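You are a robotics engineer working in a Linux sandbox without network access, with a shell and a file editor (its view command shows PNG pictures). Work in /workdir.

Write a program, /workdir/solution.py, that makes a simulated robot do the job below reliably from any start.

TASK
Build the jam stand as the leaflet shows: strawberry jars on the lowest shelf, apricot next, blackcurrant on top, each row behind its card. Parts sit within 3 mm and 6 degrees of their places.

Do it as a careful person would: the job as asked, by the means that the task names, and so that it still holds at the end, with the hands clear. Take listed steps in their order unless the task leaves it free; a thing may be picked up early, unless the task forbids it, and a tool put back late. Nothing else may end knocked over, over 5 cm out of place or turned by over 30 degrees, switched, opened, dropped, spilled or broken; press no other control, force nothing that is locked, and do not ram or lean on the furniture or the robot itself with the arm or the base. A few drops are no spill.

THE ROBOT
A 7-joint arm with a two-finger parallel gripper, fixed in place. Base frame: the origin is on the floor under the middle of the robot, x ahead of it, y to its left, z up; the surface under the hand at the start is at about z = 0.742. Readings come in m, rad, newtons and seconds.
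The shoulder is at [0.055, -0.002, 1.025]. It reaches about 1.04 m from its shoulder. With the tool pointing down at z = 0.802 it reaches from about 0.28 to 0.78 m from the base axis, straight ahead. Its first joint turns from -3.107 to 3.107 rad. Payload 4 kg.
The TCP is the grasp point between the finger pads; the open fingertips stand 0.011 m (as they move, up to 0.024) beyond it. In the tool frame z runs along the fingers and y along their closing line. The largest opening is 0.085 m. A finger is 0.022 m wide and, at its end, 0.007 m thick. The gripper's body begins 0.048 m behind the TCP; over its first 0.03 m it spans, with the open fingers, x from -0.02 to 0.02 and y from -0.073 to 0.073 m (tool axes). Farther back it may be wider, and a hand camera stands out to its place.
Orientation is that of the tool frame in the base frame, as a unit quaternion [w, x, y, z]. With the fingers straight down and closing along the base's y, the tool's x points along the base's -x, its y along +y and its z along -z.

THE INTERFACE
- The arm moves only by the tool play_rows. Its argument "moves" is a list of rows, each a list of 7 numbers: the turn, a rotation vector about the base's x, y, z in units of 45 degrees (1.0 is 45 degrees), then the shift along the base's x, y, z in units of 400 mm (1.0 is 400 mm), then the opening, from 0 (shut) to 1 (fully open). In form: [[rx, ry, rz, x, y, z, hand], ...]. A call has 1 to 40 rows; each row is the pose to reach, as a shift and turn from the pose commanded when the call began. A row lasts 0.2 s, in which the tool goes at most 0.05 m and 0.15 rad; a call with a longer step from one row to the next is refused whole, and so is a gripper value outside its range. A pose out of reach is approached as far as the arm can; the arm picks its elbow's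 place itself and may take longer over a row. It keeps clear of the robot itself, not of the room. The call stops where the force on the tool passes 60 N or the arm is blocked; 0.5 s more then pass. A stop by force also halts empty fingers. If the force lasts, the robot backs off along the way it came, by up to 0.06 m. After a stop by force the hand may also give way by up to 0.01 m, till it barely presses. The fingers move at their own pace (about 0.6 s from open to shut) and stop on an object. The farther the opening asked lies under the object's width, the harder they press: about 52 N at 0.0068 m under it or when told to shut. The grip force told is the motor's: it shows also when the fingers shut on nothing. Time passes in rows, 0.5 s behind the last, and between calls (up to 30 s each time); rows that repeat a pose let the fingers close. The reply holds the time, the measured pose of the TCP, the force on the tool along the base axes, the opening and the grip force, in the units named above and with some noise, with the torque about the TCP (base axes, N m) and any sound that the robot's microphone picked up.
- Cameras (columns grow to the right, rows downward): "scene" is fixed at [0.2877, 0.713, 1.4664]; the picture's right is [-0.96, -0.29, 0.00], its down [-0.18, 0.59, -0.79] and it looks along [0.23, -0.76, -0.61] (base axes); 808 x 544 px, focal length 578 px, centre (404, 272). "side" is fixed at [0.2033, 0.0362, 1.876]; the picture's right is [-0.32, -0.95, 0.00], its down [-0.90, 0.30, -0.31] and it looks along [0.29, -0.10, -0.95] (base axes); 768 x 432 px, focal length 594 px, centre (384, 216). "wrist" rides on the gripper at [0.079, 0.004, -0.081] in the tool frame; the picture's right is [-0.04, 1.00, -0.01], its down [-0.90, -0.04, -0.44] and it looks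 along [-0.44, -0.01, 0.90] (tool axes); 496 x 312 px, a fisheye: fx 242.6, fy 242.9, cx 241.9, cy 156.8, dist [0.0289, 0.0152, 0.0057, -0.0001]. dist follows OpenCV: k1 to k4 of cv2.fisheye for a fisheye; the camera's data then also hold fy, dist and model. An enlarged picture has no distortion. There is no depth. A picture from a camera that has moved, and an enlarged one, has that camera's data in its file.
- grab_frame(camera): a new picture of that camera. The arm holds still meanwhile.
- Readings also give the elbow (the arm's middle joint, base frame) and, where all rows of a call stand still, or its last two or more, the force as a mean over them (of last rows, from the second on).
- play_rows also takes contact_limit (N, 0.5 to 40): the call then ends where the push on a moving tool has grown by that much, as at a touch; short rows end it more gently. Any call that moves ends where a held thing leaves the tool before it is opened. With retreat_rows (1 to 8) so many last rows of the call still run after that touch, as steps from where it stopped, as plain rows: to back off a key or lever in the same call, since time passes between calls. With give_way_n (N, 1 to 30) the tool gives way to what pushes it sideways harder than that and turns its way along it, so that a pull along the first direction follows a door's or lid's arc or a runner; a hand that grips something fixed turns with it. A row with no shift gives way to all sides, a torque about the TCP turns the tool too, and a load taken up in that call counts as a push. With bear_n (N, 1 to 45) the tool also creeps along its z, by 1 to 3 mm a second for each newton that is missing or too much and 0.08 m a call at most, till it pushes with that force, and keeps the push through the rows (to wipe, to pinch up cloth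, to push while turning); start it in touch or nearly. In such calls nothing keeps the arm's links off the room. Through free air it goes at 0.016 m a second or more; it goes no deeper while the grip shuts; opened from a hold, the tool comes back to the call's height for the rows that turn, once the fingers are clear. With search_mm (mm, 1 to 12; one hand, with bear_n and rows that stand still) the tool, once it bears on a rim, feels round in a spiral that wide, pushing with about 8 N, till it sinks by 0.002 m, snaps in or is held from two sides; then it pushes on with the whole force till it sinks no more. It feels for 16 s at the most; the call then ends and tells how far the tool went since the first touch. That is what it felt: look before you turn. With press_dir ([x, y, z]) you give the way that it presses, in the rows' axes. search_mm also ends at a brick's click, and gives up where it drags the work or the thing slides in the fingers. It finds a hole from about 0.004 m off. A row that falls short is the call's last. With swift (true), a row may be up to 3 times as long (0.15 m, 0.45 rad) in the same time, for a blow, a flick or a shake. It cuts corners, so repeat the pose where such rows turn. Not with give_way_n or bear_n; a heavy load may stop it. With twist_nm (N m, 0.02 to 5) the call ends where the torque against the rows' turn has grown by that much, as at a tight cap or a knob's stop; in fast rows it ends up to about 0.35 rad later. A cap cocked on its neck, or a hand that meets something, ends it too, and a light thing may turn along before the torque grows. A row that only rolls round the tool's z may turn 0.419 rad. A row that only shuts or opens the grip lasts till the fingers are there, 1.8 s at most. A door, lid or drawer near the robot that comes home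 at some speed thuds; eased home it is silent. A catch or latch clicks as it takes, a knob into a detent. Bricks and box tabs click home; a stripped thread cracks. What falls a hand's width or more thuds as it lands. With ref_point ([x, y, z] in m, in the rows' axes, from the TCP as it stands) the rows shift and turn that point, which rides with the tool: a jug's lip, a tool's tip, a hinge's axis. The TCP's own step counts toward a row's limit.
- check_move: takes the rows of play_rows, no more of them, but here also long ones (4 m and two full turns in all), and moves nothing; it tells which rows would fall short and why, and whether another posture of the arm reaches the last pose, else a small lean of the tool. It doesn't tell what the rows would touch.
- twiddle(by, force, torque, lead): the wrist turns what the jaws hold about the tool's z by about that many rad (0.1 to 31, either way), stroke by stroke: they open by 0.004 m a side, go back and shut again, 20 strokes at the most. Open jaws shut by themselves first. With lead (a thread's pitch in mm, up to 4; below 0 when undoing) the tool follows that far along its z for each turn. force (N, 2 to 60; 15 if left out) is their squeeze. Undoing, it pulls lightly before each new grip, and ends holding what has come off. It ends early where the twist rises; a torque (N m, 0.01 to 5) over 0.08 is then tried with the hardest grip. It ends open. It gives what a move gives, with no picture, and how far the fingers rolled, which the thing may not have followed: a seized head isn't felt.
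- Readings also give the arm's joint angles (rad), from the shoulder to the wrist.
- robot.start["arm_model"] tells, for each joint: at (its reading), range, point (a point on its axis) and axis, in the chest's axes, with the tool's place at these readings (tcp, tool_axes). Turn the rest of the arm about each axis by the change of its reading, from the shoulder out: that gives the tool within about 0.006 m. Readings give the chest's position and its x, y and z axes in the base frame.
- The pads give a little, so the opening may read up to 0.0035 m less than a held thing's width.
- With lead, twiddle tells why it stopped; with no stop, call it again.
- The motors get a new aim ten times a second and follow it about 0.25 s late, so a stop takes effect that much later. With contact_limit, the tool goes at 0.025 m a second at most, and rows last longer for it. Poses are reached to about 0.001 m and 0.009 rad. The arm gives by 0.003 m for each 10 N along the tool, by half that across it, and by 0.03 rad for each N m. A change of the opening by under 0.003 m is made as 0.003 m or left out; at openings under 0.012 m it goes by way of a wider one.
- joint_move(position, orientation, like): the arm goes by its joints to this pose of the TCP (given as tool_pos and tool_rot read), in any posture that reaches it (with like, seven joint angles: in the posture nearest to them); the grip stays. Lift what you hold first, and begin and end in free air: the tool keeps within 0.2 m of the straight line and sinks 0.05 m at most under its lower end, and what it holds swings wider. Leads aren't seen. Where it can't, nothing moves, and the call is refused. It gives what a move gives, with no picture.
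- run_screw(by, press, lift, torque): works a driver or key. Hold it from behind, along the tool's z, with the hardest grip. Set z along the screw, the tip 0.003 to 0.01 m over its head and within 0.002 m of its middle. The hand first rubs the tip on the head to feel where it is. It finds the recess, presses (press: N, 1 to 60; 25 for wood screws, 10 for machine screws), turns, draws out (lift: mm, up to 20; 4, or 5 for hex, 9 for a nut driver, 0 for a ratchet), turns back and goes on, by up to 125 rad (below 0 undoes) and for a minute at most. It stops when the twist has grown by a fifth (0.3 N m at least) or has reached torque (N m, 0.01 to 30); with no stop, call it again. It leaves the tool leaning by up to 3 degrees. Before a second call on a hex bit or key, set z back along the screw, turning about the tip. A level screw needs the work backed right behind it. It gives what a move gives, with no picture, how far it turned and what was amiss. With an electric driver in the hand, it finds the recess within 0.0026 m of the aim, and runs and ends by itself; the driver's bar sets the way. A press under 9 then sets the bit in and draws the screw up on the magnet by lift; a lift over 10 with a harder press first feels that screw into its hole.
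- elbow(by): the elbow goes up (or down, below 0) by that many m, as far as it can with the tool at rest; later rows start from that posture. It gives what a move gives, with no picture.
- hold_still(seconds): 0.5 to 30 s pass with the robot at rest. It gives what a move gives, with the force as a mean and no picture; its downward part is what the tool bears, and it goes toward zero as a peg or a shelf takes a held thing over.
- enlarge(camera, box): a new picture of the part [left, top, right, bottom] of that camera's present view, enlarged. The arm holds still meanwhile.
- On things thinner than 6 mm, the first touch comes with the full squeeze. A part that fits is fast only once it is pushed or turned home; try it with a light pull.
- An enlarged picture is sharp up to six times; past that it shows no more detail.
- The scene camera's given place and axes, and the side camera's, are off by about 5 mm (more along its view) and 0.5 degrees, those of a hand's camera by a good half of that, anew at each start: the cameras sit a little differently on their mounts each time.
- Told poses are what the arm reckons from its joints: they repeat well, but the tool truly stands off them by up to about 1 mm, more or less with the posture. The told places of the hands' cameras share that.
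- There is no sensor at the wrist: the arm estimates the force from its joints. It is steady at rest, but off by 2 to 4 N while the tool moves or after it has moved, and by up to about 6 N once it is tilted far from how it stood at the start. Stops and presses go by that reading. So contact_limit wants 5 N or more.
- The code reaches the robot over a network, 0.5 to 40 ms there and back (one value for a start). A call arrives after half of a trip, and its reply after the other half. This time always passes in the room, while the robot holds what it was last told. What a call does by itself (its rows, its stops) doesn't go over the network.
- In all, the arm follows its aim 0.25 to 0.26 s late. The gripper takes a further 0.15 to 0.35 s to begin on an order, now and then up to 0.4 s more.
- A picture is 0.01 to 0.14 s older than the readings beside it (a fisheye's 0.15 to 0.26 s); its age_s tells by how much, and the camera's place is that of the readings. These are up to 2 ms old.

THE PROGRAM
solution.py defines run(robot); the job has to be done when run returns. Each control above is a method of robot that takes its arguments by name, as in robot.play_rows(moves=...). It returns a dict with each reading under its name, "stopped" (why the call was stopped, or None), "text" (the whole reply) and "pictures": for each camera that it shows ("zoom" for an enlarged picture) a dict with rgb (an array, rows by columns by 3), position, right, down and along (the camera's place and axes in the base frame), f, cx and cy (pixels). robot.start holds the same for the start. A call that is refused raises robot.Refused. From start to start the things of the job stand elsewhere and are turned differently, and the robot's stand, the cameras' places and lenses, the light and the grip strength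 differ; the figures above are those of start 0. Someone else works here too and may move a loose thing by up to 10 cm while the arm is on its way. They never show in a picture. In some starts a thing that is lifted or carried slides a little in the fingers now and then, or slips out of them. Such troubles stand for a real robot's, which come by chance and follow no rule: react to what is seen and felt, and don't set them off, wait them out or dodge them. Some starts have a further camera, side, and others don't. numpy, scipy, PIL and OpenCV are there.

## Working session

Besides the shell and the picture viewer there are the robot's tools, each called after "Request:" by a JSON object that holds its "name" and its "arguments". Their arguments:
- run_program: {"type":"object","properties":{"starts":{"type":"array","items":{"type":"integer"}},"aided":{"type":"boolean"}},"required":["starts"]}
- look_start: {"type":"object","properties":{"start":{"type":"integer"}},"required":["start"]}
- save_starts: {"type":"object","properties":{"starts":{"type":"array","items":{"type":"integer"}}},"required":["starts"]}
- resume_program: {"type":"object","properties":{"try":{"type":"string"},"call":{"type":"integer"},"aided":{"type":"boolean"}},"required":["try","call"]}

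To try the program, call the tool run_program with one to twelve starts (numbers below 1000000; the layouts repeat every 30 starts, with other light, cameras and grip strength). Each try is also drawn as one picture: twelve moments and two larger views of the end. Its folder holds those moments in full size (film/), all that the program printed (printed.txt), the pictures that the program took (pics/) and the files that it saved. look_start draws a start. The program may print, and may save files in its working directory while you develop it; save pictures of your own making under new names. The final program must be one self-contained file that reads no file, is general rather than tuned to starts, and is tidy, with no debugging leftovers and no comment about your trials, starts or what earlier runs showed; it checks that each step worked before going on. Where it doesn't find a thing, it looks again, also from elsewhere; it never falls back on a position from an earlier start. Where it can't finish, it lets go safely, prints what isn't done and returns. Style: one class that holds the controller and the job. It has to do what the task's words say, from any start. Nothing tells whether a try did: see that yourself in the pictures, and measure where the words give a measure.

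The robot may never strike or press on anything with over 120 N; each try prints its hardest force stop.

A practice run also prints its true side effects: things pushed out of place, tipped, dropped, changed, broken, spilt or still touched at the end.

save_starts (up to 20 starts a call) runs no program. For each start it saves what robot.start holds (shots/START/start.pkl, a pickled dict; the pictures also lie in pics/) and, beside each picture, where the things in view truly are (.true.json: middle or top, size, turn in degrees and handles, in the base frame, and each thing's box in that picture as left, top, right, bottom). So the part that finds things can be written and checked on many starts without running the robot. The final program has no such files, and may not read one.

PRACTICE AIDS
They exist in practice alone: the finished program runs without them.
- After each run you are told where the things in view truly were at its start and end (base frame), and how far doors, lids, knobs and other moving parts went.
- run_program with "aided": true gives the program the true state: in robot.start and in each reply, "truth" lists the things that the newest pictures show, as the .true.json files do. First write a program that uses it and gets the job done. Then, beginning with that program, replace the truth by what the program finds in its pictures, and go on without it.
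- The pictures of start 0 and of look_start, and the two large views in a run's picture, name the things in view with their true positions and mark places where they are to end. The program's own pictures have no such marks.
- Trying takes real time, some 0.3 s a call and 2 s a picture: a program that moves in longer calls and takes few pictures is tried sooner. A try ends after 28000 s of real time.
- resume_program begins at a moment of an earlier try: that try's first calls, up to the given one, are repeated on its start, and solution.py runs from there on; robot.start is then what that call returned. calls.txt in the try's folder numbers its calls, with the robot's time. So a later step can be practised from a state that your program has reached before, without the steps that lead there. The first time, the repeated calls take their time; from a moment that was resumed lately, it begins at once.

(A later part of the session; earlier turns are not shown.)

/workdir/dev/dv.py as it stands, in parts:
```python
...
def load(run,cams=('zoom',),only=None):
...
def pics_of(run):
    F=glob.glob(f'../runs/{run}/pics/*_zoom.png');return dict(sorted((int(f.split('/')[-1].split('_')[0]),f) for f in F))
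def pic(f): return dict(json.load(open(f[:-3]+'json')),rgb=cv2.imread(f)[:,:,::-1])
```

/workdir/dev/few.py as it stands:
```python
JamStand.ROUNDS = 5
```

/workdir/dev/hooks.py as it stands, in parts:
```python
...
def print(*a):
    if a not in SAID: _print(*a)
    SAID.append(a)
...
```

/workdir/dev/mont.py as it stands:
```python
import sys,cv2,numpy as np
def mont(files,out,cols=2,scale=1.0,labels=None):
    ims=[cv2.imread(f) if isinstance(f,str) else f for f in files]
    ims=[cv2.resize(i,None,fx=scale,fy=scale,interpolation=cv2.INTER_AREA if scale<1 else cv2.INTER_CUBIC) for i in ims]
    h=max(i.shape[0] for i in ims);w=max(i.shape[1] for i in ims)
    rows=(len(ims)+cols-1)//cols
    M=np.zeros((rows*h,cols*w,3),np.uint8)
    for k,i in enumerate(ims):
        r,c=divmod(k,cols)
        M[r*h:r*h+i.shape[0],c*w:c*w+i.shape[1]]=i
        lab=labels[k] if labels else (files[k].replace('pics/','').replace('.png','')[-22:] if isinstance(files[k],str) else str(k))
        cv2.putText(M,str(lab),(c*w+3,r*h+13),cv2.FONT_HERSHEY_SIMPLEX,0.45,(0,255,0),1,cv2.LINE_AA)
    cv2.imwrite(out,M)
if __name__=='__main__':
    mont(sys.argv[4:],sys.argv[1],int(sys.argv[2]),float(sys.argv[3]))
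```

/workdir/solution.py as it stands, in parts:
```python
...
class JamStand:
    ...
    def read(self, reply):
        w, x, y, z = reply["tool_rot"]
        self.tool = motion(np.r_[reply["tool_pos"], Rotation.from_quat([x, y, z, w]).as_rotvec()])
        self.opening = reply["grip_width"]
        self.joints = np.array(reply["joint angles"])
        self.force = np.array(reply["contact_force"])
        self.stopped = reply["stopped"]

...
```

```bash
cd /workdir/dev; cat p4_see.py; cat hooks.py; cat build.py
```

```text
    # ------------------------------------------------------------------------- looking

    def look(self):
        """A picture from the hand at rest; the camera's told place also steadies the tool's pose."""
        self.settle()
        view = new_view(self.robot.enlarge(camera="wrist", box=[92, 0, 404, 312])["pictures"]["zoom"])
        self.brackets.append(difference(np.eye(4), inverse(self.tool) @ view.told))
        self.tool = view.told @ inverse(motion(np.mean(self.brackets, axis=0)))
        if not self.is_at(self.aim, 1.5 * MM):
            self.aim = self.tool
        view.pose = view.told @ self.mount
        mask_hand(view, self.tool, self.opening)
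        return view

    def look_at(self, part, pose):
        """A picture from just over a grasp of the part. A card shows better from the side."""
        if part.kind == "card":
            inward = pose[:3, 1] * np.copysign(1, pose[:3, 1] @ (self.shoulder - pose[:3, 3]))
            offset = middle(part) - pose[:3, 3] + 55 * MM * inward - 30 * MM * pose[:3, 0]
            pose = shift(*offset[:2]) @ pose
        self.grip = FULL_OPENING
        lift = skin(part)[:, 2].max() + 30 * MM - pose[2, 3]
        while lift < 0.2 and self.room(self.above(pose, lift)) < 12 * MM:
            lift += 10 * MM
        self.travel(self.above(pose, lift))
        return self.look()

    def close_ups(self, part):
        """Two pictures of a part from near by, with the camera on either side of it."""
        views, self.grip = [], FULL_OPENING
        for roll in np.array([1.3, -1.3]) * np.copysign(1, self.polar(self.aim)[5]):
            for far, lean in itertools.product(np.arange(0.09, 0.4, 0.03), (0, -0.3, 0.3, -0.6, -0.9)):
                pose = self.from_polar(heading(middle(part) - self.shoulder), 0, 0, 0, lean, roll)
                pose = shift(*middle(part) - apply(pose, np.array([0.02, 0, far + extent(part)]))) @ pose
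                if self.strain(pose) < 0.8 and self.polar(pose)[1] > 0.27 and self.room(pose) > 30 * MM:
                    self.travel(pose)
                    break
            views.append(self.look())
        return views

    def tour(self):
        """Pictures of the whole table: outward from an inner ring, then back along an outer one."""
        camera = self.robot.start["pictures"]["scene"]
        eye, along = np.array(camera["position"]), np.array(camera["along"])
        bearing = heading(eye + along * (self.table - eye[2]) / along[2] - self.shoulder)
        here = self.polar(self.aim)
        way, roll = np.copysign(1, bearing - here[0]), np.copysign(2.6, here[5])
        inner = [(bearing + way * angle, 0.38, 1.08, 0, lean, roll)
                 for angle, lean in ((-0.75, 0), (-0.25, 0.3), (0.25, 0.3), (0.75, 0))]
        outer = [(bearing + way * angle, 0.62, 1.08, 0, -0.4, -way * angle / 2)
                 for angle in (0.7, 0.23, -0.23, -0.7)]
        views, self.grip = [], FULL_OPENING
        for station in inner + outer:
            self.travel(self.from_polar(*station))
            views.append(self.look())
        return views

    def patterns(self, kind):
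        """Ways for a thing to stand on the table at the origin; the rack comes with its contents."""
        top = shift(z=self.table)
        if kind == "leaflet":
            leaning = top @ shift(z=6 * MM) @ turn(-np.pi / 6 * X)
            return [[new_part("easel", top, size), new_part(kind, leaning, size)]
                    for size in (0.92, 0.96, 1.0, 1.04, 1.08)]
        return [[new_part(kind, top, self.size)]
                + [new_part(name, top @ shift(*np.array(at) * MM * self.size), self.size)
                   for name, at in IN_RACK if kind == "rack"]]

    def laid(self, part, quarter_turns):
        """The pose of a part that is turned so and lies on the table at the origin."""
        part = changed(part, pose=turn(np.pi / 2 * quarter_turns))
        return shift(*-middle(part)[:2], self.table - skin(part)[:, 2].min()) @ part.pose

    def guesses(self, patterns, chart):
        """Copies of the patterns at places of the chart, the likeliest first."""
        peaks = [(score, move, pattern) for pattern in patterns for score, move in scan(pattern, chart, 60)]
        for _, move, pattern in sorted(peaks, key=lambda peak: -peak[0]):
            if pattern[0].kind == "easel" and move[:3, 1] @ (move[:3, 3] - self.shoulder) < 0:
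                move = move @ HALF_TURN
            yield [changed(part, pose=move @ part.pose) for part in pattern]

    def find(self, patterns, views, count=1):
        """Adds copies of the patterns to the scene where they fit best, and gives them."""
        chart, found, chosen = new_chart([unexplained(view, self.scene) for view in views]), [], []
        free = (group for group in self.guesses(patterns, chart) if not overlap(group, self.scene))
        for group in itertools.islice(free, count + 2 + 2 * len(patterns)):
            for reach in (50 * MM, 7 * MM) if group[0].kind == "easel" else (7 * MM,):
                align(group, chart.views, self.scene, level_frame(group[0]), reach, 0.06)
            refine(group, views, self.scene, level_frame(group[0]), LEVEL)
            found.append((agreement(group, views, self.scene), group))
        for score, group in sorted(found, key=lambda entry: -entry[0]):
            if len(chosen) < count and score > 0.55 and not overlap(group, self.scene):
                chosen.append(group)
                self.scene += group
        say('find', patterns[0][0].kind, len(chosen), np.sort([f[0] for f in found])[::-1])  # DEV
        return chosen

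    def search(self, part, views, places, reach):
        """Ways in which the part may now lie round the places, the likeliest first."""
        whole, views = views, [unexplained(view, self.scene) for view in views]
        chart = new_chart(views, np.min(places, 0) - reach, np.max(places, 0) + reach, self.backdrop)
        poses = [part.pose, *(self.goal(seat) for seat in self.open_seats()[:3] if seat.kind == part.kind
                              and all(support.part for support in seat.supports))]
        for heights, count in (([0], 5), (np.arange(12, 121, 12) * MM, 9)):
            patterns = [[changed(part, pose=shift(z=height) @ self.laid(part, face))]
                        for face in [0 * X, *FACES[part.kind]] for height in heights]
            likely = itertools.islice(self.guesses(patterns, chart), 200)
            tinted = [guess for guess, in likely if shows_tint(guess, views, self.scene)]
            by_colour = sorted(tinted[count:], key=lambda guess: tint_errors(guess, views, self.scene).mean())
            poses += [guess.pose for guess in tinted[:count] + by_colour[:3]]
        found = []
        for pose in poses:
            level, loose = changed(part, pose=pose), changed(part, pose=pose)
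            level.pose, = track([level], views, self.scene, level_frame(level), LEVEL)[1]
            tumble(loose, views, self.scene)
            for guess, handicap in ((level, 0), (loose, 0.06)):
                self.orient(guess, views)
                proof = max((matches([guess], shown, self.scene) - chance - handicap).sum()
                            for shown, chance in ((views, self.chance(guess)), (whole, 0.74)))
                if proof > 0 and self.can_rest(guess) and shows_tint(guess, views, self.scene):
                    found.append((proof, guess))
        found.sort(key=lambda entry: -entry[0])
        say('search', part.kind, len(views), *[(round(agreement([g], views, self.scene), 2), round(s), (middle(g) * 1000).round().tolist(), g.pose[2, :3].round(2).tolist()) for s, g in found[:2]])  # DEV
        return [guess for _, guess in found]

    def chance(self, part):
        """The agreement that proves nothing: with edges that any place shows or that were always there."""
        return max(agreement([part], self.backdrop, []) + 0.15, 0.33)

    def can_rest(self, part):
        """Whether the part would lie within reach, on the table or on other parts, and not in them."""
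        height = skin(part)[:, 2].min() - self.table
        others = without(self.scene, self.parts("leaflet"))
        borne = height < 4 * MM or any(distance(other, skin(part)) < 5 * MM for other in others)
        near = 0.2 < np.hypot(*(middle(part) - self.shoulder)[:2]) < 0.9
        return near and borne and height > -4 * MM and not overlap([part], self.scene)

    def at_rest(self, part):
        """The part's pose, laid flat on the table if it has nothing to lean on."""
        if any(distance(other, skin(part)) < 5 * MM for other in self.scene):
            return part.pose
        up = max(np.r_[part.pose[:3, :3].T, -part.pose[:3, :3].T], key=lambda axis: axis[2])
        pose = shift(*middle(part)) @ turn(swing(up, Z)) @ shift(*-middle(part)) @ part.pose
        return shift(z=self.table - skin(changed(part, pose=pose))[:, 2].min()) @ pose

    def find_again(self, part, views):
        """Looks for a part from afar, and then closely at the likeliest places. True if it is found."""
        tried, reach = [], min(0.1 + 0.1 * part.misses, 0.6)
        for guess in [*self.search(part, views, [middle(part), self.mishap], reach), part]:
            if (len(tried) < 3 or guess is part) and all(distance(old, skin(guess)) > 0 for old in tried):
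                tried.append(guess)
                near = self.close_ups(guess)
                for found in self.search(guess, near, skin(guess), (90 if guess is part else 40) * MM)[:1]:
                    if agreement([found], near, self.scene) > self.chance(found) + 0.2:
                        self.tell_apart(part, np.median(tints(found, near, self.scene), axis=0))
                        part.pose = self.at_rest(found)
                        self.scene.append(part)
                        return True
        return False

    def tell_apart(self, part, tint):
        """Of the lost parts of its kind, a found one is that with the nearest hue."""
        twins = [other for other, *_ in self.lost if other.kind == part.kind]
        if all(twin.tint is not None for twin in twins):
            twin = min(twins, key=lambda other: abs(hue(other.tint) - hue(tint)))
            twin.tint, part.tint = part.tint, twin.tint

    def orient(self, part, views):
        """Settles what edges leave open: which end is a part's top, and the spin of a round one."""
        flipped = changed(part, pose=part.pose @ shift(z=bounds(part.kind)[1, 2] * part.size) @ DOWN)
        if part.kind in PALE:
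            patch = block_edges(np.array(PALE[part.kind]), 2 * MM)[:, 0]
            part.pose = max(part, flipped, key=lambda guess: 5 * guess.pose[2, 2] + colours(
                to_world(guess, patch), views, [guess, *self.scene]).mean(0).min()).pose
        elif part.kind == "post" and part.pose[:3, 2] @ (self.shoulder + Z - middle(part)) < 0:
            part.pose = flipped.pose
        if part.kind in ROUND:
            part.pose = part.pose @ turn(heading(part.pose[2]) * Z)

    def adjust(self, groups, views):
        self.mount = calibrate(groups, views)
        self.table, self.size = groups[0][0].pose[2, 3], groups[0][0].size
        say('adjust', len(views), self.table, self.size, difference(np.eye(4), self.mount) * 1000)  # DEV

    def find_base(self, views):
        """Finds the base, and with it the kit's size, the table's height and the camera's mount."""
        patterns = [[new_part("base", shift(z=self.table), size)] for size in (0.91, 0.96, 1.01, 1.06, 1.11)]
        (base,), good = next(self.guesses(patterns, new_chart(views))), []
        for view in views:
            ray = middle(base) - view.pose[:3, 3]
            guesses = [changed(base, pose=shift(*ray * k / 50) @ base.pose) for k in range(-4, 5)]
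            for guess in guesses:
                align([guess], [view], [], level_frame(guess), 16 * MM, 0.05)
            best = max(guesses, key=lambda guess: agreement([guess], [view], []))
            refine([best], [view], [], level_frame(best), [5 * MM] * 3 + [0.01] * 3)
            say('  base view', agreement([best], [view], []), len(seen_edges(view, [best], [])[0]), difference(base.pose, best.pose) * 1000)  # DEV
            if agreement([best], [view], []) > 0.6 and len(seen_edges(view, [best], [])[0]) > 150:
                view.pose = base.pose @ inverse(best.pose) @ view.pose
                good.append(view)
        if len(good) < 2:
            raise Trouble("the base was not found")
        self.adjust([[base]], good)
        for view in without(views, good):
            view.pose = view.told @ self.mount
        return base

    def parts(self, kind):
        return [part for part in self.scene if part.kind == kind]

    def racked(self):
        """The rack with the parts that stand in it."""
        racks = self.parts("rack")
        return racks + [part for part, rack in itertools.product(without(self.scene, racks), racks)
                        if upright(part.pose) and distance(rack, part.pose[None, :3, 3]) < 0]

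    def register(self, view):
        """Corrects a fixed camera's place by the known parts."""
        copies = [changed(part) for part in self.scene]
        align(copies, [view], [], level_frame(copies[0]), 36 * MM, 0.03)
        for _ in range(2):
            refine(copies, [view], [], view.pose, [8 * MM] * 3 + [0.01] * 3)
        view.pose = self.scene[0].pose @ inverse(copies[0].pose) @ view.pose
        say('scene camera', agreement(self.scene, [view], []), difference(view.told, view.pose) * 1000)  # DEV
        return view

    def discover(self, views):
        """Finds every part of the kit, the rack and the leaflet for the first time."""
        self.scene = [self.find_base(views)]
        groups = [self.scene[:1]]
        for kind, count in KIT.items():
            groups += self.find(self.patterns(kind), views, count)
            if kind in ("shelf", "jar"):
                self.adjust(groups, views)
        overview = self.register(new_view(self.robot.start["pictures"]["scene"]))
        self.spots = [shift(*(middle(a) + middle(b))[:2] / 2) @ turn(heading(a.pose[:3, 0]) * Z)
                      for (a, *_), (b, *_) in itertools.product(groups, repeat=2)]
        self.find(self.patterns("leaflet"), [*views, overview])
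        for kind, count in KIT.items():
            self.lost += [[changed(part, pose=self.spots[0] @ part.pose, misses=5)
                           for part in self.patterns(kind)[0]] for _ in range(count - len(self.parts(kind)))]
        self.backdrop = [unexplained(view, self.scene) for view in views if not self.lost]
        self.lay_out_seats()

    def confirm(self, views):
        """Checks that everything is in its place, more strictly after a failed step. The rest is lost."""
        for group in (self.stand(), self.racked()):
            if group and not self.locate(group, views):
                self.scene = without(self.scene, group)
                if not self.follow(group, views):
                    self.scene += group
        for seat in self.seats[:0:-1]:
            if seat.part and not any(other.part and support is seat
                                     for other in self.seats for support in other.supports):
                pose = seat.part.pose
                if self.is_seated(seat.part, seat, views):
                    seat.part.pose = pose
                elif not self.is_seated(seat.part, seat, self.close_ups(seat.part)):
                    seat.part = None
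        for part in without(self.scene, self.stand()):
            if part.kind in FACES and not self.locate([part], views, 0.6 + 0.09 * part.attempts):
                self.lost.append([part])
        self.scene = without(self.scene, sum(self.lost, []))

    def follow(self, group, views):
        """Looks for parts that have been moved over the table together. True if they are found."""
        back = shift(*-middle(group[0])[:2])
        for copies in self.find([[changed(part, pose=back @ part.pose) for part in group]], views):
            move_parts(group, copies[0].pose @ inverse(group[0].pose))
            self.scene = without(self.scene, copies) + group
            return True
        return False

    def survey(self, views):
        """Brings what is known of every part up to date."""
        if self.seats:
            self.confirm(views)
        else:
            self.discover(views)
        for group in sorted(self.lost, key=lambda group: -extent(group[0])):
            group[0].misses += 1
            if self.follow(group, views) if group[1:] else self.find_again(group[0], views):
                self.lost = without(self.lost, [group])
        if self.lost:
            raise Trouble(f"a {self.lost[0][0].kind} was not found")
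        for part in self.scene:
            if part.tint is None:
                part.tint = np.median(tints(part, views, self.scene), axis=0)
        for kind in ("jar", "card"):
            parts = sorted(self.parts(kind), key=lambda part: hue(part.tint))
            say(kind, 'hues', np.array([hue(part.tint) for part in parts]))  # DEV
            for rank, part in enumerate(parts):
                part.flavour = FLAVOURS[3 * rank // len(parts) - 1]
        for seat in self.open_seats():
            if all(support.part for support in seat.supports):
                seat.part = next((part for part in self.spares(seat) if self.sits(part, seat)
                                  and self.is_seated(part, seat, self.close_ups(part))), None)

    def locate(self, parts, views, least=0.45):
        """Fits parts that stand together to the views. True if they are about where they were."""
        score, poses = track(parts, views, self.scene, level_frame(parts[0]), LEVEL)
        say('  locate', parts[0].kind, len(parts), round(score, 2), difference(parts[0].pose, poses[0])[[0, 1, 5]] * 1000)  # DEV
        if score > least:
            for part, pose in zip(parts, poses):
                step = difference(part.pose, pose)
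                if part.kind in ROUND:
                    step[3:] = swing(part.pose[:3, 2], pose[:3, 2])
                part.pose = nudged(part.pose, step)
        return score > least

    def is_seated(self, part, seat, views):
        """Whether the part shows in its place, and better so than with either end up on the seat's rim."""
        part.pose = self.goal(seat)
        if not (self.locate([part], views) and self.sits(part, seat)):
            return False
        if part.kind not in ROUND:
            guesses = [part, *(self.perched(part, seat, end, views) for end in (-1, 1))]
            scores = [agreement([guess], views, without(self.scene, [part])) for guess in guesses]
            say('  perch', part.kind, len(views), np.array(scores))  # DEV
            part.pose = guesses[np.argmax(scores)].pose
        return self.sits(part, seat)

    def perched(self, part, seat, end, views):
        """The part as it fits the views best with that end resting on the seat's rim."""
        sizes = part.size * np.ptp(bounds(part.kind), axis=0)[:2]
        along, guess = end * (X, Y)[sizes.argmax()], changed(part, pose=self.goal(seat))
        rise, others = seat.depth * Z, without(self.scene, [part])
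        steps = [np.r_[along * overhang + rise / 2, np.cross(along, rise) / (sizes.max() - overhang)]
                 for overhang in np.arange(11) * MM]
        try_steps([guess], views, others, guess.pose, steps, 1.2 * MM)
        refine([guess], views, others, level_frame(guess), [MM, MM, 0, 0.005, 0.005, 0.005])
        return guess

    def gauge(self, view, sag):
        """Measures whether the load has slid between the pads; a touch may have told how far down."""
        felt, freedom = sag is not None, np.ones(6)
        part = changed(self.load.part, pose=shift(z=-(sag or 0)) @ self.tool @ self.load.held)
        if part.kind == "post":
            # Its foot mirrors what lies behind it, so only its height shows.
            part, freedom = new_part("post's top", part.pose, part.size), np.eye(6)[2] * (not felt)
        elif part.kind == "card":
            # It is seen edge on, so its turn between the pads hardly shows.
            freedom[[1, 3]] = 0.35
        views = [changed(view, free=inside(view.rgb))]
        fingers = changed(hand(self.tool, 0), shape=hand_shape(self.opening)[:-3])
        scene = [fingers, *without(self.scene, [self.load.part])]
        pads = shift(*apply(self.tool, PAD * Z)) @ turn(heading(self.tool[:3, 1]) * Z)
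        still, low = changed(part), changed(part)
        refine([still], views, scene, pads, [0.4 * MM] * 3 + [0.005] * 3)
        drops = np.outer([0] if felt else range(8, 70, 2), [0, 0, -MM, 0, 0, 0])
        try_steps([low], views, scene, pads, drops, 2 * MM)
        best = max(agreement([still], views, scene) + (0.005 if felt else 0.05), 0.5)
        was, rest = part.pose, agreement([still], views, scene)  # DEV
        steps = MM * np.array(list(itertools.product(
            [0], range(-3, 4), [0] if felt else range(-8, 3), range(-80, 81, 16), [0], [0])))
        doubt = MM * np.array([0.2, 1, 0.5 if felt else 2, 25, 4, 4])
        for start, reach, handicap in ((still, 0.3, 0.003), (still, 1, 0.01), (low, 1, 0.08)):
            slid = changed(start)
            try_steps([slid], views, scene, pads, steps * reach * freedom, 1.2 * MM)
            refine([slid], views, scene, pads, doubt * freedom)
            score = agreement([slid], views, scene) - handicap
            if score > best:
                best, part.pose = score, slid.pose
        say('  gauge', round(rest, 2), round(best if part.pose is not was else rest, 2), difference(self.load.held, inverse(self.tool) @ part.pose) * 1000)  # DEV
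        self.load.held = inverse(self.tool) @ part.pose
        if self.load.part.kind == "post":
            self.follow_swing(views, scene, shift(z=6 * MM) @ pads, felt)
        self.load.part.pose = self.tool @ self.load.held

    def follow_swing(self, views, scene, pivot, felt):
        """A touch at its foot may swing a post between the pads; its top shows by how much."""
        load, swings = self.load, np.outer(np.linspace(-0.15, 0.15, 31), np.eye(6)[3])
        known = felt and load.top is not None
        top = new_part("post's top", self.tool @ (load.top if known else load.held), load.part.size)
        try_steps([top], views, scene, pivot, swings, MM)
        refine([top], views, scene, pivot, [0.5 * MM, 0, 0, 0.03, 0, 0])
        seen = inverse(self.tool) @ top.pose if agreement([top], views, scene) > 0.55 else None
        say('  swing', round(agreement([top], views, scene), 2), known and seen is not None and round(1000 * difference(load.top, seen)[4]))  # DEV
        if known and seen is not None:
            load.held = seen @ inverse(load.top) @ load.held
        load.top = seen


# ======================= development recorder (not part of the final program)
import pickle, traceback, time as _time
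class Rec:
    def __init__(s, robot):
        s._r = robot; s.start = robot.start; s.Refused = robot.Refused; s.log = []; s.lines = []; s.states = {}; s.n = 0; s.t = 0; s._add('start', {}, robot.start)
    def _add(s, name, kw, r):
        q = dict(r); q['pictures'] = {c: {**p, 'rgb': None} for c, p in r['pictures'].items()}
        s.t = r.get('time', s.t); s.truth = r.get('truth')
        s.log.append((name, kw, q))
    def __getattr__(s, name):
        def call(**kw):
            r = getattr(s._r, name)(**kw); s.n += 1; s._add(name, kw, r); return r
        return call
_look = JamStand.look
def look(self, *a, **k):
    v = _look(self, *a, **k)
    REC.states[REC.n] = pickle.dumps({k: x for k, x in vars(self).items() if k not in ('robot', 'views', 'backdrop')})
    return v
JamStand.look = look
_run = run
_print = print; SAID = []
def print(*a):
    if a not in SAID: _print(*a)
    SAID.append(a)
def run(robot):
    global REC
    REC = Rec(robot); t0 = _time.time()
    try: _run(REC)
    except Exception: print(traceback.format_exc()[-500:])
    pickle.dump(REC.log, open('log.pkl', 'wb')); pickle.dump(REC.states, open('states.pkl', 'wb'))
    open('trace.txt', 'w').write('\n'.join(REC.lines) + '\n')
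    print('real %.0f cpu %.0f' % (_time.time() - t0, _time.process_time()))
import sys,os
os.chdir(os.path.dirname(os.path.abspath(__file__)))
s=''.join(open(f).read() for f in ['p1_geometry.py','p2_vision.py','p3_motion.py','p4_see.py','p5_job.py'])
SAY='''

np.set_printoptions(precision=2, suppress=True, linewidth=170)
REC = None
def say(*a):
    t = ' '.join(str(round(float(x), 4) if isinstance(x, (float, np.floating)) else x) for x in a)
    if REC is None: print(t)
    else: REC.lines.append('[%d %.0fs] %s' % (REC.n, REC.t, t))
'''
open('sol.py','w').write(s+SAY)
if not sys.argv[1:]:
    open('../solution.py','w').write(''.join(l for l in s.splitlines(True) if not l.rstrip().endswith('# DEV')))
elif sys.argv[1:]!=['lib']:
    open('../solution.py','w').write(s+SAY+''.join(open(f).read() for f in sys.argv[1:]))
```

```bash
cd /workdir/dev; export OMP_NUM_THREADS=1 OPENBLAS_NUM_THREADS=1; sed -i 's/self.follow_swing(views, scene, shift(z=6 \* MM) @ pads, felt)/self.follow_swing(views, scene, shift(z=3 * MM) @ pads, felt)/' p4_see.py; python3 build.py hooks.py res.py few.py; python3 -c "import ast;ast.parse(open('../solution.py').read())"; sed -n 425,440p ../runs/036_start124/calls.txt
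```

```text
425 742.6 s play_rows
426 743.7 s play_rows
427 744.8 s play_rows
428 746.6 s play_rows
429 747.6 s hold_still
430 747.6 s enlarge
431 754.7 s play_rows
432 755.7 s hold_still
433 755.7 s enlarge
434 757.0 s play_rows
435 762.3 s play_rows
436 763.3 s hold_still
437 763.3 s enlarge
438 765.4 s play_rows
439 766.4 s hold_still
440 766.4 s enlarge
```

Request:
{"name": "resume_program", "arguments": {"try": "036_start124", "call": 433}}

```text
start 124: the program ran to its end; ended at 950 s after 138 calls; force stops 0; side effects: none; picture: runs/038_start124/film.png
truly, at the start (base frame, m): jam stand base middle [0.52, 0.514, 0.752], turned -104.0 degrees; stepped side middle [0.311, 0.328, 0.788], turned -141.0 degrees; sign post middle [0.617, 0.344, 0.831], turned 137.0 degrees; stepped side middle [0.293, 0.237, 0.788], turned -135.0 degrees; sign post middle [0.662, 0.315, 0.831], turned -156.0 degrees; jar shelf middle [0.021, 0.421, 0.742], turned -40.0 degrees; flavour card middle [0.701, 0.262, 0.762], turned 147.0 degrees; strawberry jam jar middle [0.46, 0.156, 0.756], turned -24.0 degrees; strawberry jam jar middle [0.585, 0.001, 0.756], turned -16.0 degrees; strawberry jam jar middle [0.613, 0.228, 0.756], turned -34.0 degrees; jar shelf middle [0.096, 0.488, 0.742], turned -41.0 degrees; flavour card middle [0.756, 0.283, 0.762], turned 147.0 degrees; apricot jam jar middle [0.408, 0.116, 0.756], turned -47.0 degrees; apricot jam jar middle [0.481, 0.086, 0.756], turned -56.0 degrees; apricot jam jar middle [0.639, 0.066, 0.756], turned -33.0 degrees; jar shelf middle [0.251, 0.501, 0.742], turned 144.0 degrees
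truly, at the end (base frame, m): jam stand base middle [0.521, 0.514, 0.752], turned -105.0 degrees; stepped side middle [0.541, 0.623, 0.796], turned -105.0 degrees; sign post middle [0.642, 0.559, 0.835], turned 139.0 degrees; stepped side middle [0.485, 0.408, 0.796], turned -105.0 degrees; sign post middle [0.603, 0.414, 0.835], turned -138.0 degrees; jar shelf middle [0.45, 0.532, 0.783], turned -105.0 degrees; flavour card middle [0.427, 0.537, 0.795], turned -105.0 degrees; strawberry jam jar middle [0.439, 0.466, 0.802], turned -19.0 degrees; strawberry jam jar middle [0.456, 0.53, 0.802], turned 39.0 degrees; strawberry jam jar middle [0.473, 0.595, 0.802], turned 11.0 degrees; jar shelf middle [0.513, 0.515, 0.813], turned -105.0 degrees; flavour card middle [0.489, 0.521, 0.825], turned -105.0 degrees; apricot jam jar middle [0.501, 0.45, 0.833], turned -17.0 degrees; apricot jam jar middle [0.518, 0.514, 0.833], turned -20.0 degrees; apricot jam jar middle [0.535, 0.578, 0.833], turned 12.0 degrees; jar shelf middle [0.575, 0.499, 0.843], turned -105.0 degrees
The jam stand is built.
real 193 cpu 28
```

```bash
cd /workdir/dev; grep -n -A200 "post None" ../runs/038_start124/trace.txt | cut -c1-170 | head -60
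```

```text
23:[25 788s] post None seat cost 4.86 [  0.     0.   142.05] pitch 20
24-[28 801s]   locate rack 3 0.84 [-0.1  -0.17  2.23]
25-[28 801s]   locate post 1 0.58 [   0.66    1.36 -104.54]
26-[30 803s]   trim [-0.83  0.37  0.06  0.69 -0.86 -0.34] [-0.83  0.37  0.06]
27-[32 805s]   trim [ 0.28  0.46 -0.5  -0.5   0.28 -0.61] [ 0.28  0.46 -0.5 ]
28-[35 810s]   closed 12.9 12.9 [ 0.28  0.29 -0.24 -6.25  4.37  2.73]
29-[38 813s]   gauge 0.47 0.69 [ 0.61  0.01 -1.72  0.68  0.8   0.25]
30-[38 813s]   swing 0.7 False
31-[41 817s]   gauge 0.73 0.73 [ 0.  0. -0. -0.  0.  0.]
32-[41 817s]   swing 0.75 False
33-[41 817s]   locate base 18 0.76 [0.19 0.38 1.6 ]
34-[43 820s]   trim [-0.38  0.5   0.35  0.42 -0.82 -0.56] [-0.16  0.2   0.43]
35-[45 822s]   trim [ 0.09  0.16  0.31  0.16  0.1  -0.44] [0.21 0.15 0.35]
36-[46 826s]   stop stopped in row 20: the force on the tool changed by as much  [ 0.76  0.65 12.19  4.06 -7.12 -3.56]
37-[46 826s]   poke (0.0, 0.0) err [-0.9  -0.15  2.19  0.07 -0.53 -3.57]
38-[51 832s]   locate base 18 0.73 [-0.08  0.08 -1.93]
39-[51 832s]   locate post 1 0.55 [  0.48   1.3  -52.28]
40:[51 832s] post None seat cost 1.74 [  0.     0.   142.05] pitch 10
41-[54 839s]   locate rack 2 0.87 [ 0.51 -0.23  0.43]
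42-[54 839s]   locate post 1 0.74 [ 1.14 -0.58 -0.  ]
43-[56 841s]   trim [ 0.71 -0.51 -0.38 -0.01 -0.62  0.19] [ 0.71 -0.51 -0.38]
44-[58 843s]   trim [-1.31  0.37 -0.75 -0.01 -0.62  0.19] [-1.31  0.37 -0.75]
45-[62 849s]   closed 12.9 12.9 [ 0.45  0.48  0.66 -2.17 -4.86 -0.11]
46-[65 852s]   gauge 0.63 0.7 [ 0.12  0.01  0.63  0.23  0.27 -0.04]
47-[65 852s]   swing 0.71 False
48-[68 855s]   gauge 0.73 0.73 [-0.  0.  0. -0. -0. -0.]
49-[68 855s]   swing 0.73 False
50-[68 855s]   locate base 19 0.83 [-0.21 -0.13 -3.32]
51-[70 857s]   trim [ 0.32 -0.41 -0.46  0.33 -0.56 -0.52] [-0.42 -0.97 -0.34]
52-[72 859s]   trim [ 0.3  -0.41 -0.56  0.33 -0.56 -0.52] [-0.44 -0.97 -0.44]
53-[74 862s]   stop stopped in row 8: the force on the tool changed by as much a [ 0.6   0.43 35.03  4.77  3.74 -4.  ]
54-[74 862s]   poke (0.0, 0.0) err [-0.28 -0.87 25.03  3.64  4.85 -4.  ]
55-[78 865s]   gauge 0.61 0.61 [-0.13  0.   -0.79  0.    0.    0.  ]
56-[78 865s]   swing 0.72 6
57-[78 865s]   locate base 19 0.83 [-0.18  0.09 -0.12]
58-[80 868s]   trim [ 0.31 -0.67  0.16  0.33 -1.24 -0.51] [-0.01 -1.22  0.21]
59-[82 869s]   trim [ 0.13  0.82 -0.21  0.06  0.2  -0.52] [ 0.39  0.63 -0.26]
60-[84 875s]   stop stopped in row 20: the force on the tool changed by as much  [ 0.24  0.54 10.14  4.52  2.21 -4.12]
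61-[84 875s]   poke (0.0, -1.2) err [ 2.14  0.16  0.15  3.78 -5.42 -4.13]
62-[89 881s]   locate base 19 0.83 [ 0.23  0.01 -0.95]
63-[89 881s]   locate post 1 0.8 [-0.25  0.13 -0.  ]
64-[89 881s] sign None seat cost 2.4 [ 0.    0.   32.28] pitch 20
65-[92 886s]   locate sign 1 0.91 [-0.62 -0.01  0.09]
66-[94 889s]   trim [ 0.44 -0.34  0.02  0.39 -0.18 -0.15] [ 0.44 -0.34  0.02]
67-[97 893s]   closed 23.4 23.2 [ 0.28 -0.34 -0.2   3.43 -1.56 -1.28]
68-[101 901s]   gauge 0.86 0.86 [-0.  0. -0.  0.  0. -0.]
69-[101 901s]   locate base 20 0.71 [-0.34 -0.08  3.26]
70-[103 904s]   trim [ 0.12 -0.03  0.41  0.07 -0.76 -0.22] [ 0.2  -0.03  0.43]
71-[105 906s]   trim [ 0.09 -0.17 -0.24 -0.22  0.78 -0.23] [ 0.01 -0.07 -0.26]
72-[107 911s]   stop stopped in row 19: the force on the tool changed by as much  [ 1.16  0.65  9.97  6.44 -1.67 -2.05]
73-[107 911s]   poke (0.0, 0.0) err [-1.21  0.96 -0.   -0.05  6.65 -2.05]
74-[112 915s]   locate base 20 0.73 [ 0.14  0.05 -0.97]
75-[112 915s]   locate sign 1 0.89 [0.65 0.43 1.48]
76-[112 915s]   perch sign 1 [0.89 0.66 0.87]
77-[138 950s]   locate base 21 0.73 [ 0.38 -0.45  2.3 ]
78-[138 950s]   locate rack 1 0.84 [-0.07  0.19 -1.94]
79-[138 950s]   locate sign 1 0.86 [0.77 0.33 0.27]
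80-[138 950s]   perch sign 8 [0.86 0.84 0.73]
81-[138 950s]   locate card 1 0.85 [ -0.21   0.57 -11.15]
82-[138 950s]   perch card 8 [0.85 0.72 0.64]
```

```bash
cd /workdir/dev; cat drop3.py; cat mkun.py; for s in 128 131; do cat ../runs/036_start$s/printed.txt; grep -c enlarge ../runs/036_start$s/calls.txt; done
```

```text
# ======================= development: big cants, and a wrong idea of the post's pitch
_st, _lift = JamStand.stances, JamStand.lift
TIPPED = set()
def stances(self, part, pose, hold, pivot, cants):
    if pose is part.pose and part.kind not in TIPPED and (part.kind == 'sign' or part.kind == 'shelf' and len(self.stand()) == 5):
        cants = np.radians([18, -18] if part.kind == 'sign' else [10, -10]) if cants is CANTS else []
    return _st(self, part, pose, hold, pivot, cants)
def lift(self):
    if self.load.part.kind == 'sign' or len(self.stand()) == 5: TIPPED.add(self.load.part.kind)
    _lift(self)
    if self.load.part.kind == 'post':
        a = np.random.default_rng(REC.n).uniform(0.03, 0.09) * (-1) ** len(self.stand()); say('DROP pitch', a)
        self.load.held = shift(z=PAD) @ turn(a * Y) @ shift(z=-PAD) @ self.load.held
JamStand.stances, JamStand.lift = stances, lift
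JamStand.ROUNDS = 8
# makes res.py and un_<start>.pkl: memory of an unlogged run, rebuilt from its first tour, with k seats filled
from dv import *
import base64,zlib
sol.say=lambda *a:None
run,k=sys.argv[1],int(sys.argv[2]);s=int(run.split('start')[1])
st=pickle.load(open(f'../shots/{s%30}/start.pkl','rb'));st['pictures']={'scene':pic(f'../runs/{run}/pics/000_scene.png')}
br=job_at('026_start56',317).brackets;J=JamStand(SimpleNamespace(start=st))
V=[new_view(pic(f)) for f in list(pics_of(run).values())[:8]]
for v in V: mask_hand(v,v.told@inverse(motion(np.mean(br,0))),.085)
J.survey(V)
for q in J.open_seats()[:k]: q.part=J.spares(q)[0];q.part.pose=J.goal(q)
st['pictures']['scene']['rgb']=None
S={k:x for k,x in vars(J).items() if k in('table','size','mount','scene','seats','spots')}
t=open('res116.py').read().split('"');t[1]=base64.b64encode(zlib.compress(pickle.dumps((st,S)))).decode();open('res.py','w').write('"'.join(t))
J.brackets=br;pickle.dump(vars(J),open(f'un_{s}.pkl','wb'))
Looking again: the post did not go into its place.
The jam stand is built.
101
Looking again: the post did not go into its place.
The jam stand is built.
100
```

```bash
cd /workdir/dev; export OMP_NUM_THREADS=1 OPENBLAS_NUM_THREADS=1; cat dv.py | head -40; python3 - <<'E'
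from dv import *
for run in ('036_start128','036_start131'):
    P=pics_of(run)
    print(run,[ (k,(np.array(pic(f)['position'])*100).round().astype(int).tolist()) for k,f in list(P.items())[54:70]])
E
```

```text
from sol import *
import sol,pickle,glob,json,time,sys
from mont import mont
np.set_printoptions(precision=3,suppress=True,linewidth=170)
def tool_of(r):
    w,x,y,z=r['tool_rot'];return motion(np.r_[r['tool_pos'],Rotation.from_quat([x,y,z,w]).as_rotvec()])
def load(run,cams=('zoom',),only=None):
    L=pickle.load(open(run+'/log.pkl','rb'));V=[];F={c:iter(sorted(glob.glob(f'{run}/pics/*_{c}.png'),key=lambda f:int(f.split('/')[-1].split('_')[0]))) for c in cams}
    for i,(n,kw,r) in enumerate(L):
        if 'tool_pos' in r: last=r
        for c,p in r['pictures'].items():
            if c in cams: f=next(F[c],None)
            if c in cams and f and (only is None or i in only):
                p=dict(p,rgb=cv2.imread(f)[:,:,::-1]);v=new_view(p);v.tool=tool_of(last);v.opening=last['grip_width'];v.n=i
                if kw.get('camera')=='wrist': mask_hand(v,v.tool,v.opening)
                V.append(v)
    for c,p in L[0][2]['pictures'].items():
        f=glob.glob(f'{run}/pics/000_{c}.png')
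        if f: p['rgb']=cv2.imread(f[0])[:,:,::-1]
    return V,L
KIND={'jam stand base':'base','stepped side':'side','sign post':'post','jar shelf':'shelf','flavour card':'card'}
def truth(s):
    T=json.load(open(f'../shots/{s%30}/pics/000_scene.true.json'))['things'];sc=[t for t in T if 'base' in t['name']][0]['size'][0]/.25
    return [new_part(KIND.get(t['name'],'jar'),shift(*t['centre'][:2],t['foot_top_z'][0])@turn(np.radians(t['yaw'])*Z),sc) for t in T]
def draw(v,parts,scene=None,k=1.5):
    im=v.rgb[:,:,::-1].copy();im[v.free==0]=im[v.free==0]//2+np.uint8([60,0,0]);im=cv2.resize(im,None,fx=k,fy=k,interpolation=cv2.INTER_CUBIC)
    P,D=seen_edges(v,parts,scene or parts);m=edge_match(v,P,D,MM)
    for q,mm in zip(project(v,P),m): cv2.circle(im,tuple(int(a) for a in((q+.5)*k-.5)*8),7,(0,255,0) if mm>.5 else (0,0,255),-1,cv2.LINE_AA,3)
    return im
def job(L): return JamStand(SimpleNamespace(start=L[0][2]))
def job_at(run,n):
    run='../runs/'+run;L=pickle.load(open(run+'/log.pkl','rb'));S=pickle.load(open(run+'/states.pkl','rb'));J=job(L)
    vars(J).update(pickle.loads(S[min((k for k in S if k>=n),default=max(S))]))
    for p in J.scene+sum(J.lost,[]): p.shape=SHAPES[p.kind];p.tint=getattr(p,'tint',None);p.attempts=getattr(p,'attempts',0)
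    for s in J.seats: s.cost=0
    return J
def with_backdrop(run,n):
    J=job_at(run,n);V,_=load('../runs/'+run,only=range(28));V=V[:8];J0=job_at(run,V[-1].n+1)
    for v in V: v.pose=v.told@J0.mount
    J.backdrop=[unexplained(v,J0.scene) for v in V];return J
036_start128 [(379, [63, -22, 95]), (382, [49, -51, 97]), (392, [70, -16, 99]), (400, [64, -10, 98]), (403, [53, -53, 94]), (413, [67, -22, 97]), (421, [62, -16, 99]), (424, [54, -43, 102]), (433, [54, -43, 104]), (436, [54, -15, 101]), (455, [54, -15, 101]), (485, [54, -16, 101]), (612, [54, -43, 100]), (627, [55, -43, 101]), (658, [54, -43, 101]), (787, [16, -30, 116])]
036_start131 [(375, [35, -7, 95]), (379, [58, -38, 96]), (388, [47, -7, 98]), (397, [41, -7, 98]), (400, [50, -43, 99]), (410, [53, -24, 101]), (418, [48, -18, 101]), (421, [65, -38, 105]), (429, [65, -38, 107]), (433, [69, -2, 104]), (441, [69, -2, 105]), (444, [70, -38, 105]), (452, [70, -38, 107]), (456, [69, -21, 104]), (471, [69, -21, 104]), (499, [69, -21, 104])]
```

```bash
cd /workdir/dev; export OMP_NUM_THREADS=1 OPENBLAS_NUM_THREADS=1; cp res.py res124.py; python3 mkun.py 036_start131 17; cp res.py res131.py;  python3 mkun.py 036_start128 17; cp res.py res128.py; python3 build.py hooks.py res128.py few.py
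```

```text
(no output)
```

Request:
{"name": "resume_program", "arguments": {"try": "036_start128", "call": 421}}

```text
start 128: the program ran to its end; ended at 1300 s after 229 calls; force stops 0; side effects: js post0 on the floor; picture: runs/039_start128/film.png
truly, at the start (base frame, m): jam stand base middle [0.587, -0.182, 0.746], turned -4.0 degrees; stepped side middle [0.316, -0.075, 0.779], turned 179.0 degrees; sign post middle [0.562, -0.355, 0.82], turned -180.0 degrees; stepped side middle [0.372, -0.127, 0.779], turned 169.0 degrees; sign post middle [0.563, -0.405, 0.82], turned -41.0 degrees; jar shelf middle [0.382, 0.155, 0.737], turned 80.0 degrees; flavour card middle [0.542, -0.526, 0.755], turned 91.0 degrees; strawberry jam jar middle [0.316, -0.344, 0.75], turned -114.0 degrees; strawberry jam jar middle [0.32, -0.461, 0.75], turned -62.0 degrees; strawberry jam jar middle [0.451, -0.392, 0.75], turned -102.0 degrees; jar shelf middle [0.479, 0.174, 0.737], turned -96.0 degrees; flavour card middle [0.585, -0.494, 0.755], turned 91.0 degrees; apricot jam jar middle [0.261, -0.425, 0.75], turned 47.0 degrees; apricot jam jar middle [0.407, -0.301, 0.75], turned -104.0 degrees; apricot jam jar middle [0.272, -0.23, 0.75], turned -116.0 degrees; jar shelf middle [0.561, 0.188, 0.737], turned -92.0 degrees
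truly, at the end (base frame, m): jam stand base middle [0.587, -0.182, 0.746], turned -4.0 degrees; stepped side middle [0.484, -0.182, 0.787], turned -4.0 degrees; sign post middle [0.364, 0.016, -0.004], turned -133.0 degrees; stepped side middle [0.689, -0.198, 0.787], turned -4.0 degrees; sign post middle [0.525, -0.079, 0.823], turned -15.0 degrees; jar shelf middle [0.587, -0.191, 0.803], turned -4.0 degrees; flavour card middle [0.58, -0.272, 0.786], turned -4.0 degrees; strawberry jam jar middle [0.583, -0.243, 0.793], turned -86.0 degrees; strawberry jam jar middle [0.644, -0.248, 0.793], turned -34.0 degrees; strawberry jam jar middle [0.521, -0.239, 0.793], turned -88.0 degrees; jar shelf middle [0.582, -0.249, 0.775], turned -4.0 degrees; flavour card middle [0.586, -0.214, 0.814], turned 176.0 degrees; apricot jam jar middle [0.525, -0.181, 0.821], turned 40.0 degrees; apricot jam jar middle [0.587, -0.185, 0.821], turned -92.0 degrees; apricot jam jar middle [0.649, -0.19, 0.821], turned -106.0 degrees; jar shelf middle [0.591, -0.13, 0.831], turned -4.0 degrees
Looking again: the post is not in the hand as it should be.
Looking again: a post was not found.
Looking again: the hand could not get round the post.
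Not done: post, sign
real 770 cpu 381
```

```bash
cd /workdir/dev; grep -A200 "post None" ../runs/039_start128/trace.txt | grep -v "trim\|stop \|locate base" | cut -c1-150 | head -70
```

```text
[41 786s] post None seat cost 8.21 [  0.     0.   131.51] pitch 50
[44 810s]   locate post 1 0.77 [ -9.54 -14.72 -33.01]
[51 818s]   closed 0.0 12.0 [0.22 0.79 0.52 7.59 1.34 4.62]
[51 818s] TROUBLE the post is not in the hand as it should be
[79 855s]   locate rack 2 0.87 [0.25 0.3  0.67]
[79 855s]   locate card 1 0.68 [  0.48   0.77 -11.38]
[79 855s]   perch card 8 [0.68 0.45 0.55]
[79 855s]   locate card 1 0.72 [  0.62  -2.84 -20.93]
[79 855s]   perch card 8 [0.72 0.38 0.43]
[79 855s]   locate card 1 0.64 [-0.03 -0.32 -4.13]
[79 855s]   perch card 8 [0.64 0.4  0.39]
[79 855s]   locate jar 1 0.72 [-0.82  0.35 -0.  ]
[79 855s]   locate jar 1 0.76 [-0.91  1.5  -0.  ]
[79 855s]   locate jar 1 0.71 [-0.05  1.23 -0.  ]
[79 855s]   locate jar 1 0.65 [ 0.57 -0.98  0.  ]
[79 855s]   locate jar 1 0.67 [-0.4  -1.31  0.  ]
[79 855s]   locate jar 1 0.67 [ 0.32 -0.32 -0.  ]
[79 855s]   locate jar 1 0.6 [-0.08  0.26  0.  ]
[79 855s]   locate jar 1 0.63 [-0.73  0.31  0.  ]
[79 855s]   locate jar 1 0.6 [0.2  0.57 0.  ]
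[79 855s]   locate post 1 0.82 [-0.06  0.02 -0.  ]
[79 855s]   locate sign 1 0.78 [-0.08  0.45 -0.09]
[79 855s]   locate post 1 0.28 [-3.1  12.98 26.68]
[79 855s] search post 8 (np.float64(0.37), 9, [473.0, -172.0, 761.0], [1.0, 0.0, -0.0])
[85 896s] search post 2
[91 918s] search post 2
[91 918s] TROUBLE a post was not found
[117 966s]   locate rack 2 0.87 [-0.04 -0.19 -0.48]
[117 966s]   locate card 1 0.67 [  0.44   0.67 -11.77]
[117 966s]   perch card 8 [0.67 0.43 0.53]
[117 966s]   locate card 1 0.68 [  1.08  -2.98 -24.67]
[123 986s]   locate card 1 0.79 [ 0.67 -2.78 -1.72]
[123 986s]   perch card 2 [0.79 0.5  0.42]
[123 986s]   locate card 1 0.63 [-0.02 -0.5  -6.14]
[123 986s]   perch card 8 [0.63 0.38 0.42]
[123 986s]   locate jar 1 0.72 [-0.77  0.32  0.  ]
[123 986s]   locate jar 1 0.74 [-0.96  1.34 -0.  ]
[123 986s]   locate jar 1 0.7 [-0.06  1.07 -0.  ]
[123 986s]   locate jar 1 0.68 [ 0.63 -1.09  0.  ]
[123 986s]   locate jar 1 0.67 [-0.32 -1.42 -0.  ]
[123 986s]   locate jar 1 0.67 [ 0.34 -0.4  -0.  ]
[123 986s]   locate jar 1 0.6 [0.03 0.06 0.  ]
[123 986s]   locate jar 1 0.63 [-0.67  0.2   0.  ]
[123 986s]   locate jar 1 0.6 [ 0.33  0.7  -0.  ]
[123 986s]   locate post 1 0.82 [ 0.06  0.01 -0.  ]
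[123 986s]   locate sign 1 0.76 [ 0.02 -0.14  0.  ]
[123 986s] search post 8 (np.float64(0.35), 4, [720.0, 41.0, 816.0], [0.0, -0.0, 1.0])
[129 1026s] search post 2 (np.float64(0.33), 2, [718.0, 43.0, 816.0], [0.0, 0.0, 1.0]) (np.float64(0.33), 1, [718.0, 42.0, 816.0], [0.0, -0.0, 1.0])
[135 1044s] search post 2 (np.float64(0.57), 22, [575.0, -275.0, 761.0], [1.0, 0.0, -0.0])
[135 1044s] jar hues [-1.52 -1.51 -1.5   0.09  0.1   0.1   0.49  0.52  0.54]
[135 1044s] card hues [-1.54  0.01  0.44]
[135 1044s] post None seat cost 1.09 [  0.     0.   131.51] pitch 1
[138 1069s]   locate rack 2 0.83 [-0.47 -0.36  1.67]
[138 1069s]   locate post 1 0.82 [0.01 0.23 0.  ]
[145 1079s]   closed 12.0 12.0 [ 0.13  0.09 -0.3   0.72  5.61  0.39]
[148 1082s]   gauge 0.58 0.58 [ 0.  0.  0. -0. -0.  0.]
[148 1082s]   swing 0.61 False
[151 1087s]   gauge 0.74 0.74 [-0.  0.  0.  0.  0.  0.]
[151 1087s]   swing 0.74 False
[156 1096s]   poke (0.0, 0.0) err [-0.49 -0.14 -0.09 -2.08 -1.29  3.47]
[161 1101s]   locate post 1 0.74 [ 0.16 -0.54  0.  ]
[161 1101s] TROUBLE the hand could not get round the post
[189 1144s]   locate rack 1 0.84 [ 0.19  0.37 -0.64]
[189 1144s]   locate post 1 0.78 [-0.    0.03 -0.  ]
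[189 1144s]   locate card 1 0.74 [ 0.38  0.78 -7.76]
[189 1144s]   perch card 8 [0.74 0.51 0.57]
[189 1144s]   locate card 1 0.68 [ 0.2  -2.86  3.9 ]
[189 1144s]   perch card 8 [0.68 0.44 0.41]
[189 1144s]   locate card 1 0.72 [-0.1  -0.24  0.47]
[189 1144s]   perch card 8 [0.72 0.59 0.52]
```

```bash
cd /workdir/dev; export OMP_NUM_THREADS=1 OPENBLAS_NUM_THREADS=1; grep -B200 -m1 "TROUBLE" ../runs/039_start128/trace.txt | grep -v "locate jar\|card " | cut -c1-220 | head -40; python3 - <<'E'
from dv import *
V,L=load('../runs/039_start128',only=range(60))
print([v.n for v in V])
for i in range(0,12): print(i,L[i][0],np.array(L[i][2].get('tool_pos',[0])),L[i][2].get('grip_width'),L[i][2].get('stopped'))
E
sed -n 410,440p ../runs/036_start128/calls.txt | tr '\n' ';'
```

```text
[29 728s]   locate base 18 0.65 [0.09 0.02 1.75]
[29 728s]   locate rack 3 0.76 [ 0.81 -0.09 10.66]
[29 728s]   locate post 1 0.08 [-0.18  0.25  0.  ]
[29 728s]   locate post 1 0.75 [ 0.33  0.13 -0.  ]
[29 728s]   locate sign 1 0.82 [-0.19 -0.15  0.75]
[29 728s] search post 8 (np.float64(0.6), 25, [722.0, 39.0, 816.0], [0.0, -0.0, 1.0]) (np.float64(0.58), 18, [722.0, 45.0, 817.0], [0.05, -0.0, 1.0])
[35 768s] search post 2 (np.float64(0.37), 5, [713.0, 45.0, 816.0], [0.0, 0.0, 1.0]) (np.float64(0.39), 2, [721.0, 38.0, 813.0], [0.1, -0.0, 1.0])
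[41 786s] search post 2 (np.float64(0.37), 8, [578.0, -290.0, 785.0], [1.0, -0.0, 0.0]) (np.float64(0.39), 2, [572.0, -288.0, 757.0], [1.0, -0.0, -0.0])
[41 786s] jar hues [-1.52 -1.51 -1.5   0.09  0.1   0.1   0.49  0.52  0.54]
[41 786s] post None seat cost 8.21 [  0.     0.   131.51] pitch 50
[44 810s]   locate post 1 0.77 [ -9.54 -14.72 -33.01]
[46 812s]   trim [-0.08  0.16  0.32 -0.71  0.33  0.62] [-0.08  0.16  0.32]
[48 814s]   trim [0.23 0.31 0.16 0.59 0.57 0.06] [0.23 0.31 0.16]
[51 818s]   closed 0.0 12.0 [0.22 0.79 0.52 7.59 1.34 4.62]
[51 818s] TROUBLE the post is not in the hand as it should be
[4, 8, 12, 16, 20, 23, 26, 29, 32, 35, 38, 41, 44, 57]
0 start [ 0.527 -0.081  0.912] 0.0117 None
1 hold_still [ 0.526 -0.081  0.912] 0.0117 None
2 play_rows [0.414 0.137 1.081] 0.0852 None
3 hold_still [0.414 0.137 1.08 ] 0.0852 None
4 enlarge [0] None None
5 elbow [0.414 0.137 1.081] 0.0852 None
6 play_rows [ 0.436 -0.05   1.08 ] 0.0852 None
7 hold_still [ 0.436 -0.05   1.08 ] 0.0852 None
8 enlarge [0] None None
9 elbow [ 0.436 -0.05   1.08 ] 0.0852 None
10 play_rows [ 0.366 -0.225  1.08 ] 0.0852 None
11 hold_still [ 0.366 -0.225  1.08 ] 0.0852 None
410 675.6 s hold_still;411 675.6 s enlarge;412 677.6 s play_rows;413 678.6 s hold_still;414 679.3 s play_rows;415 680.3 s hold_still;416 683.0 s play_rows;417 684.2 s play_rows;418 686.7 s play_rows;419 687.8 s play_rows;420 690.4 s play_rows;421 691.5 s play_rows;422 694.1 s play_rows;423 695.3 s play_rows;424 697.8 s play_rows;425 699.0 s play_rows;426 701.5 s play_rows;427 702.6 s play_rows;428 705.1 s play_rows;429 706.3 s play_rows;430 708.9 s play_rows;431 710.0 s play_rows;432 712.7 s play_rows;433 713.9 s play_rows;434 716.6 s play_rows;435 717.7 s play_rows;436 720.3 s play_rows;437 721.2 s play_rows;438 722.4 s play_rows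;439 723.4 s hold_still;440 723.4 s enlarge;
```

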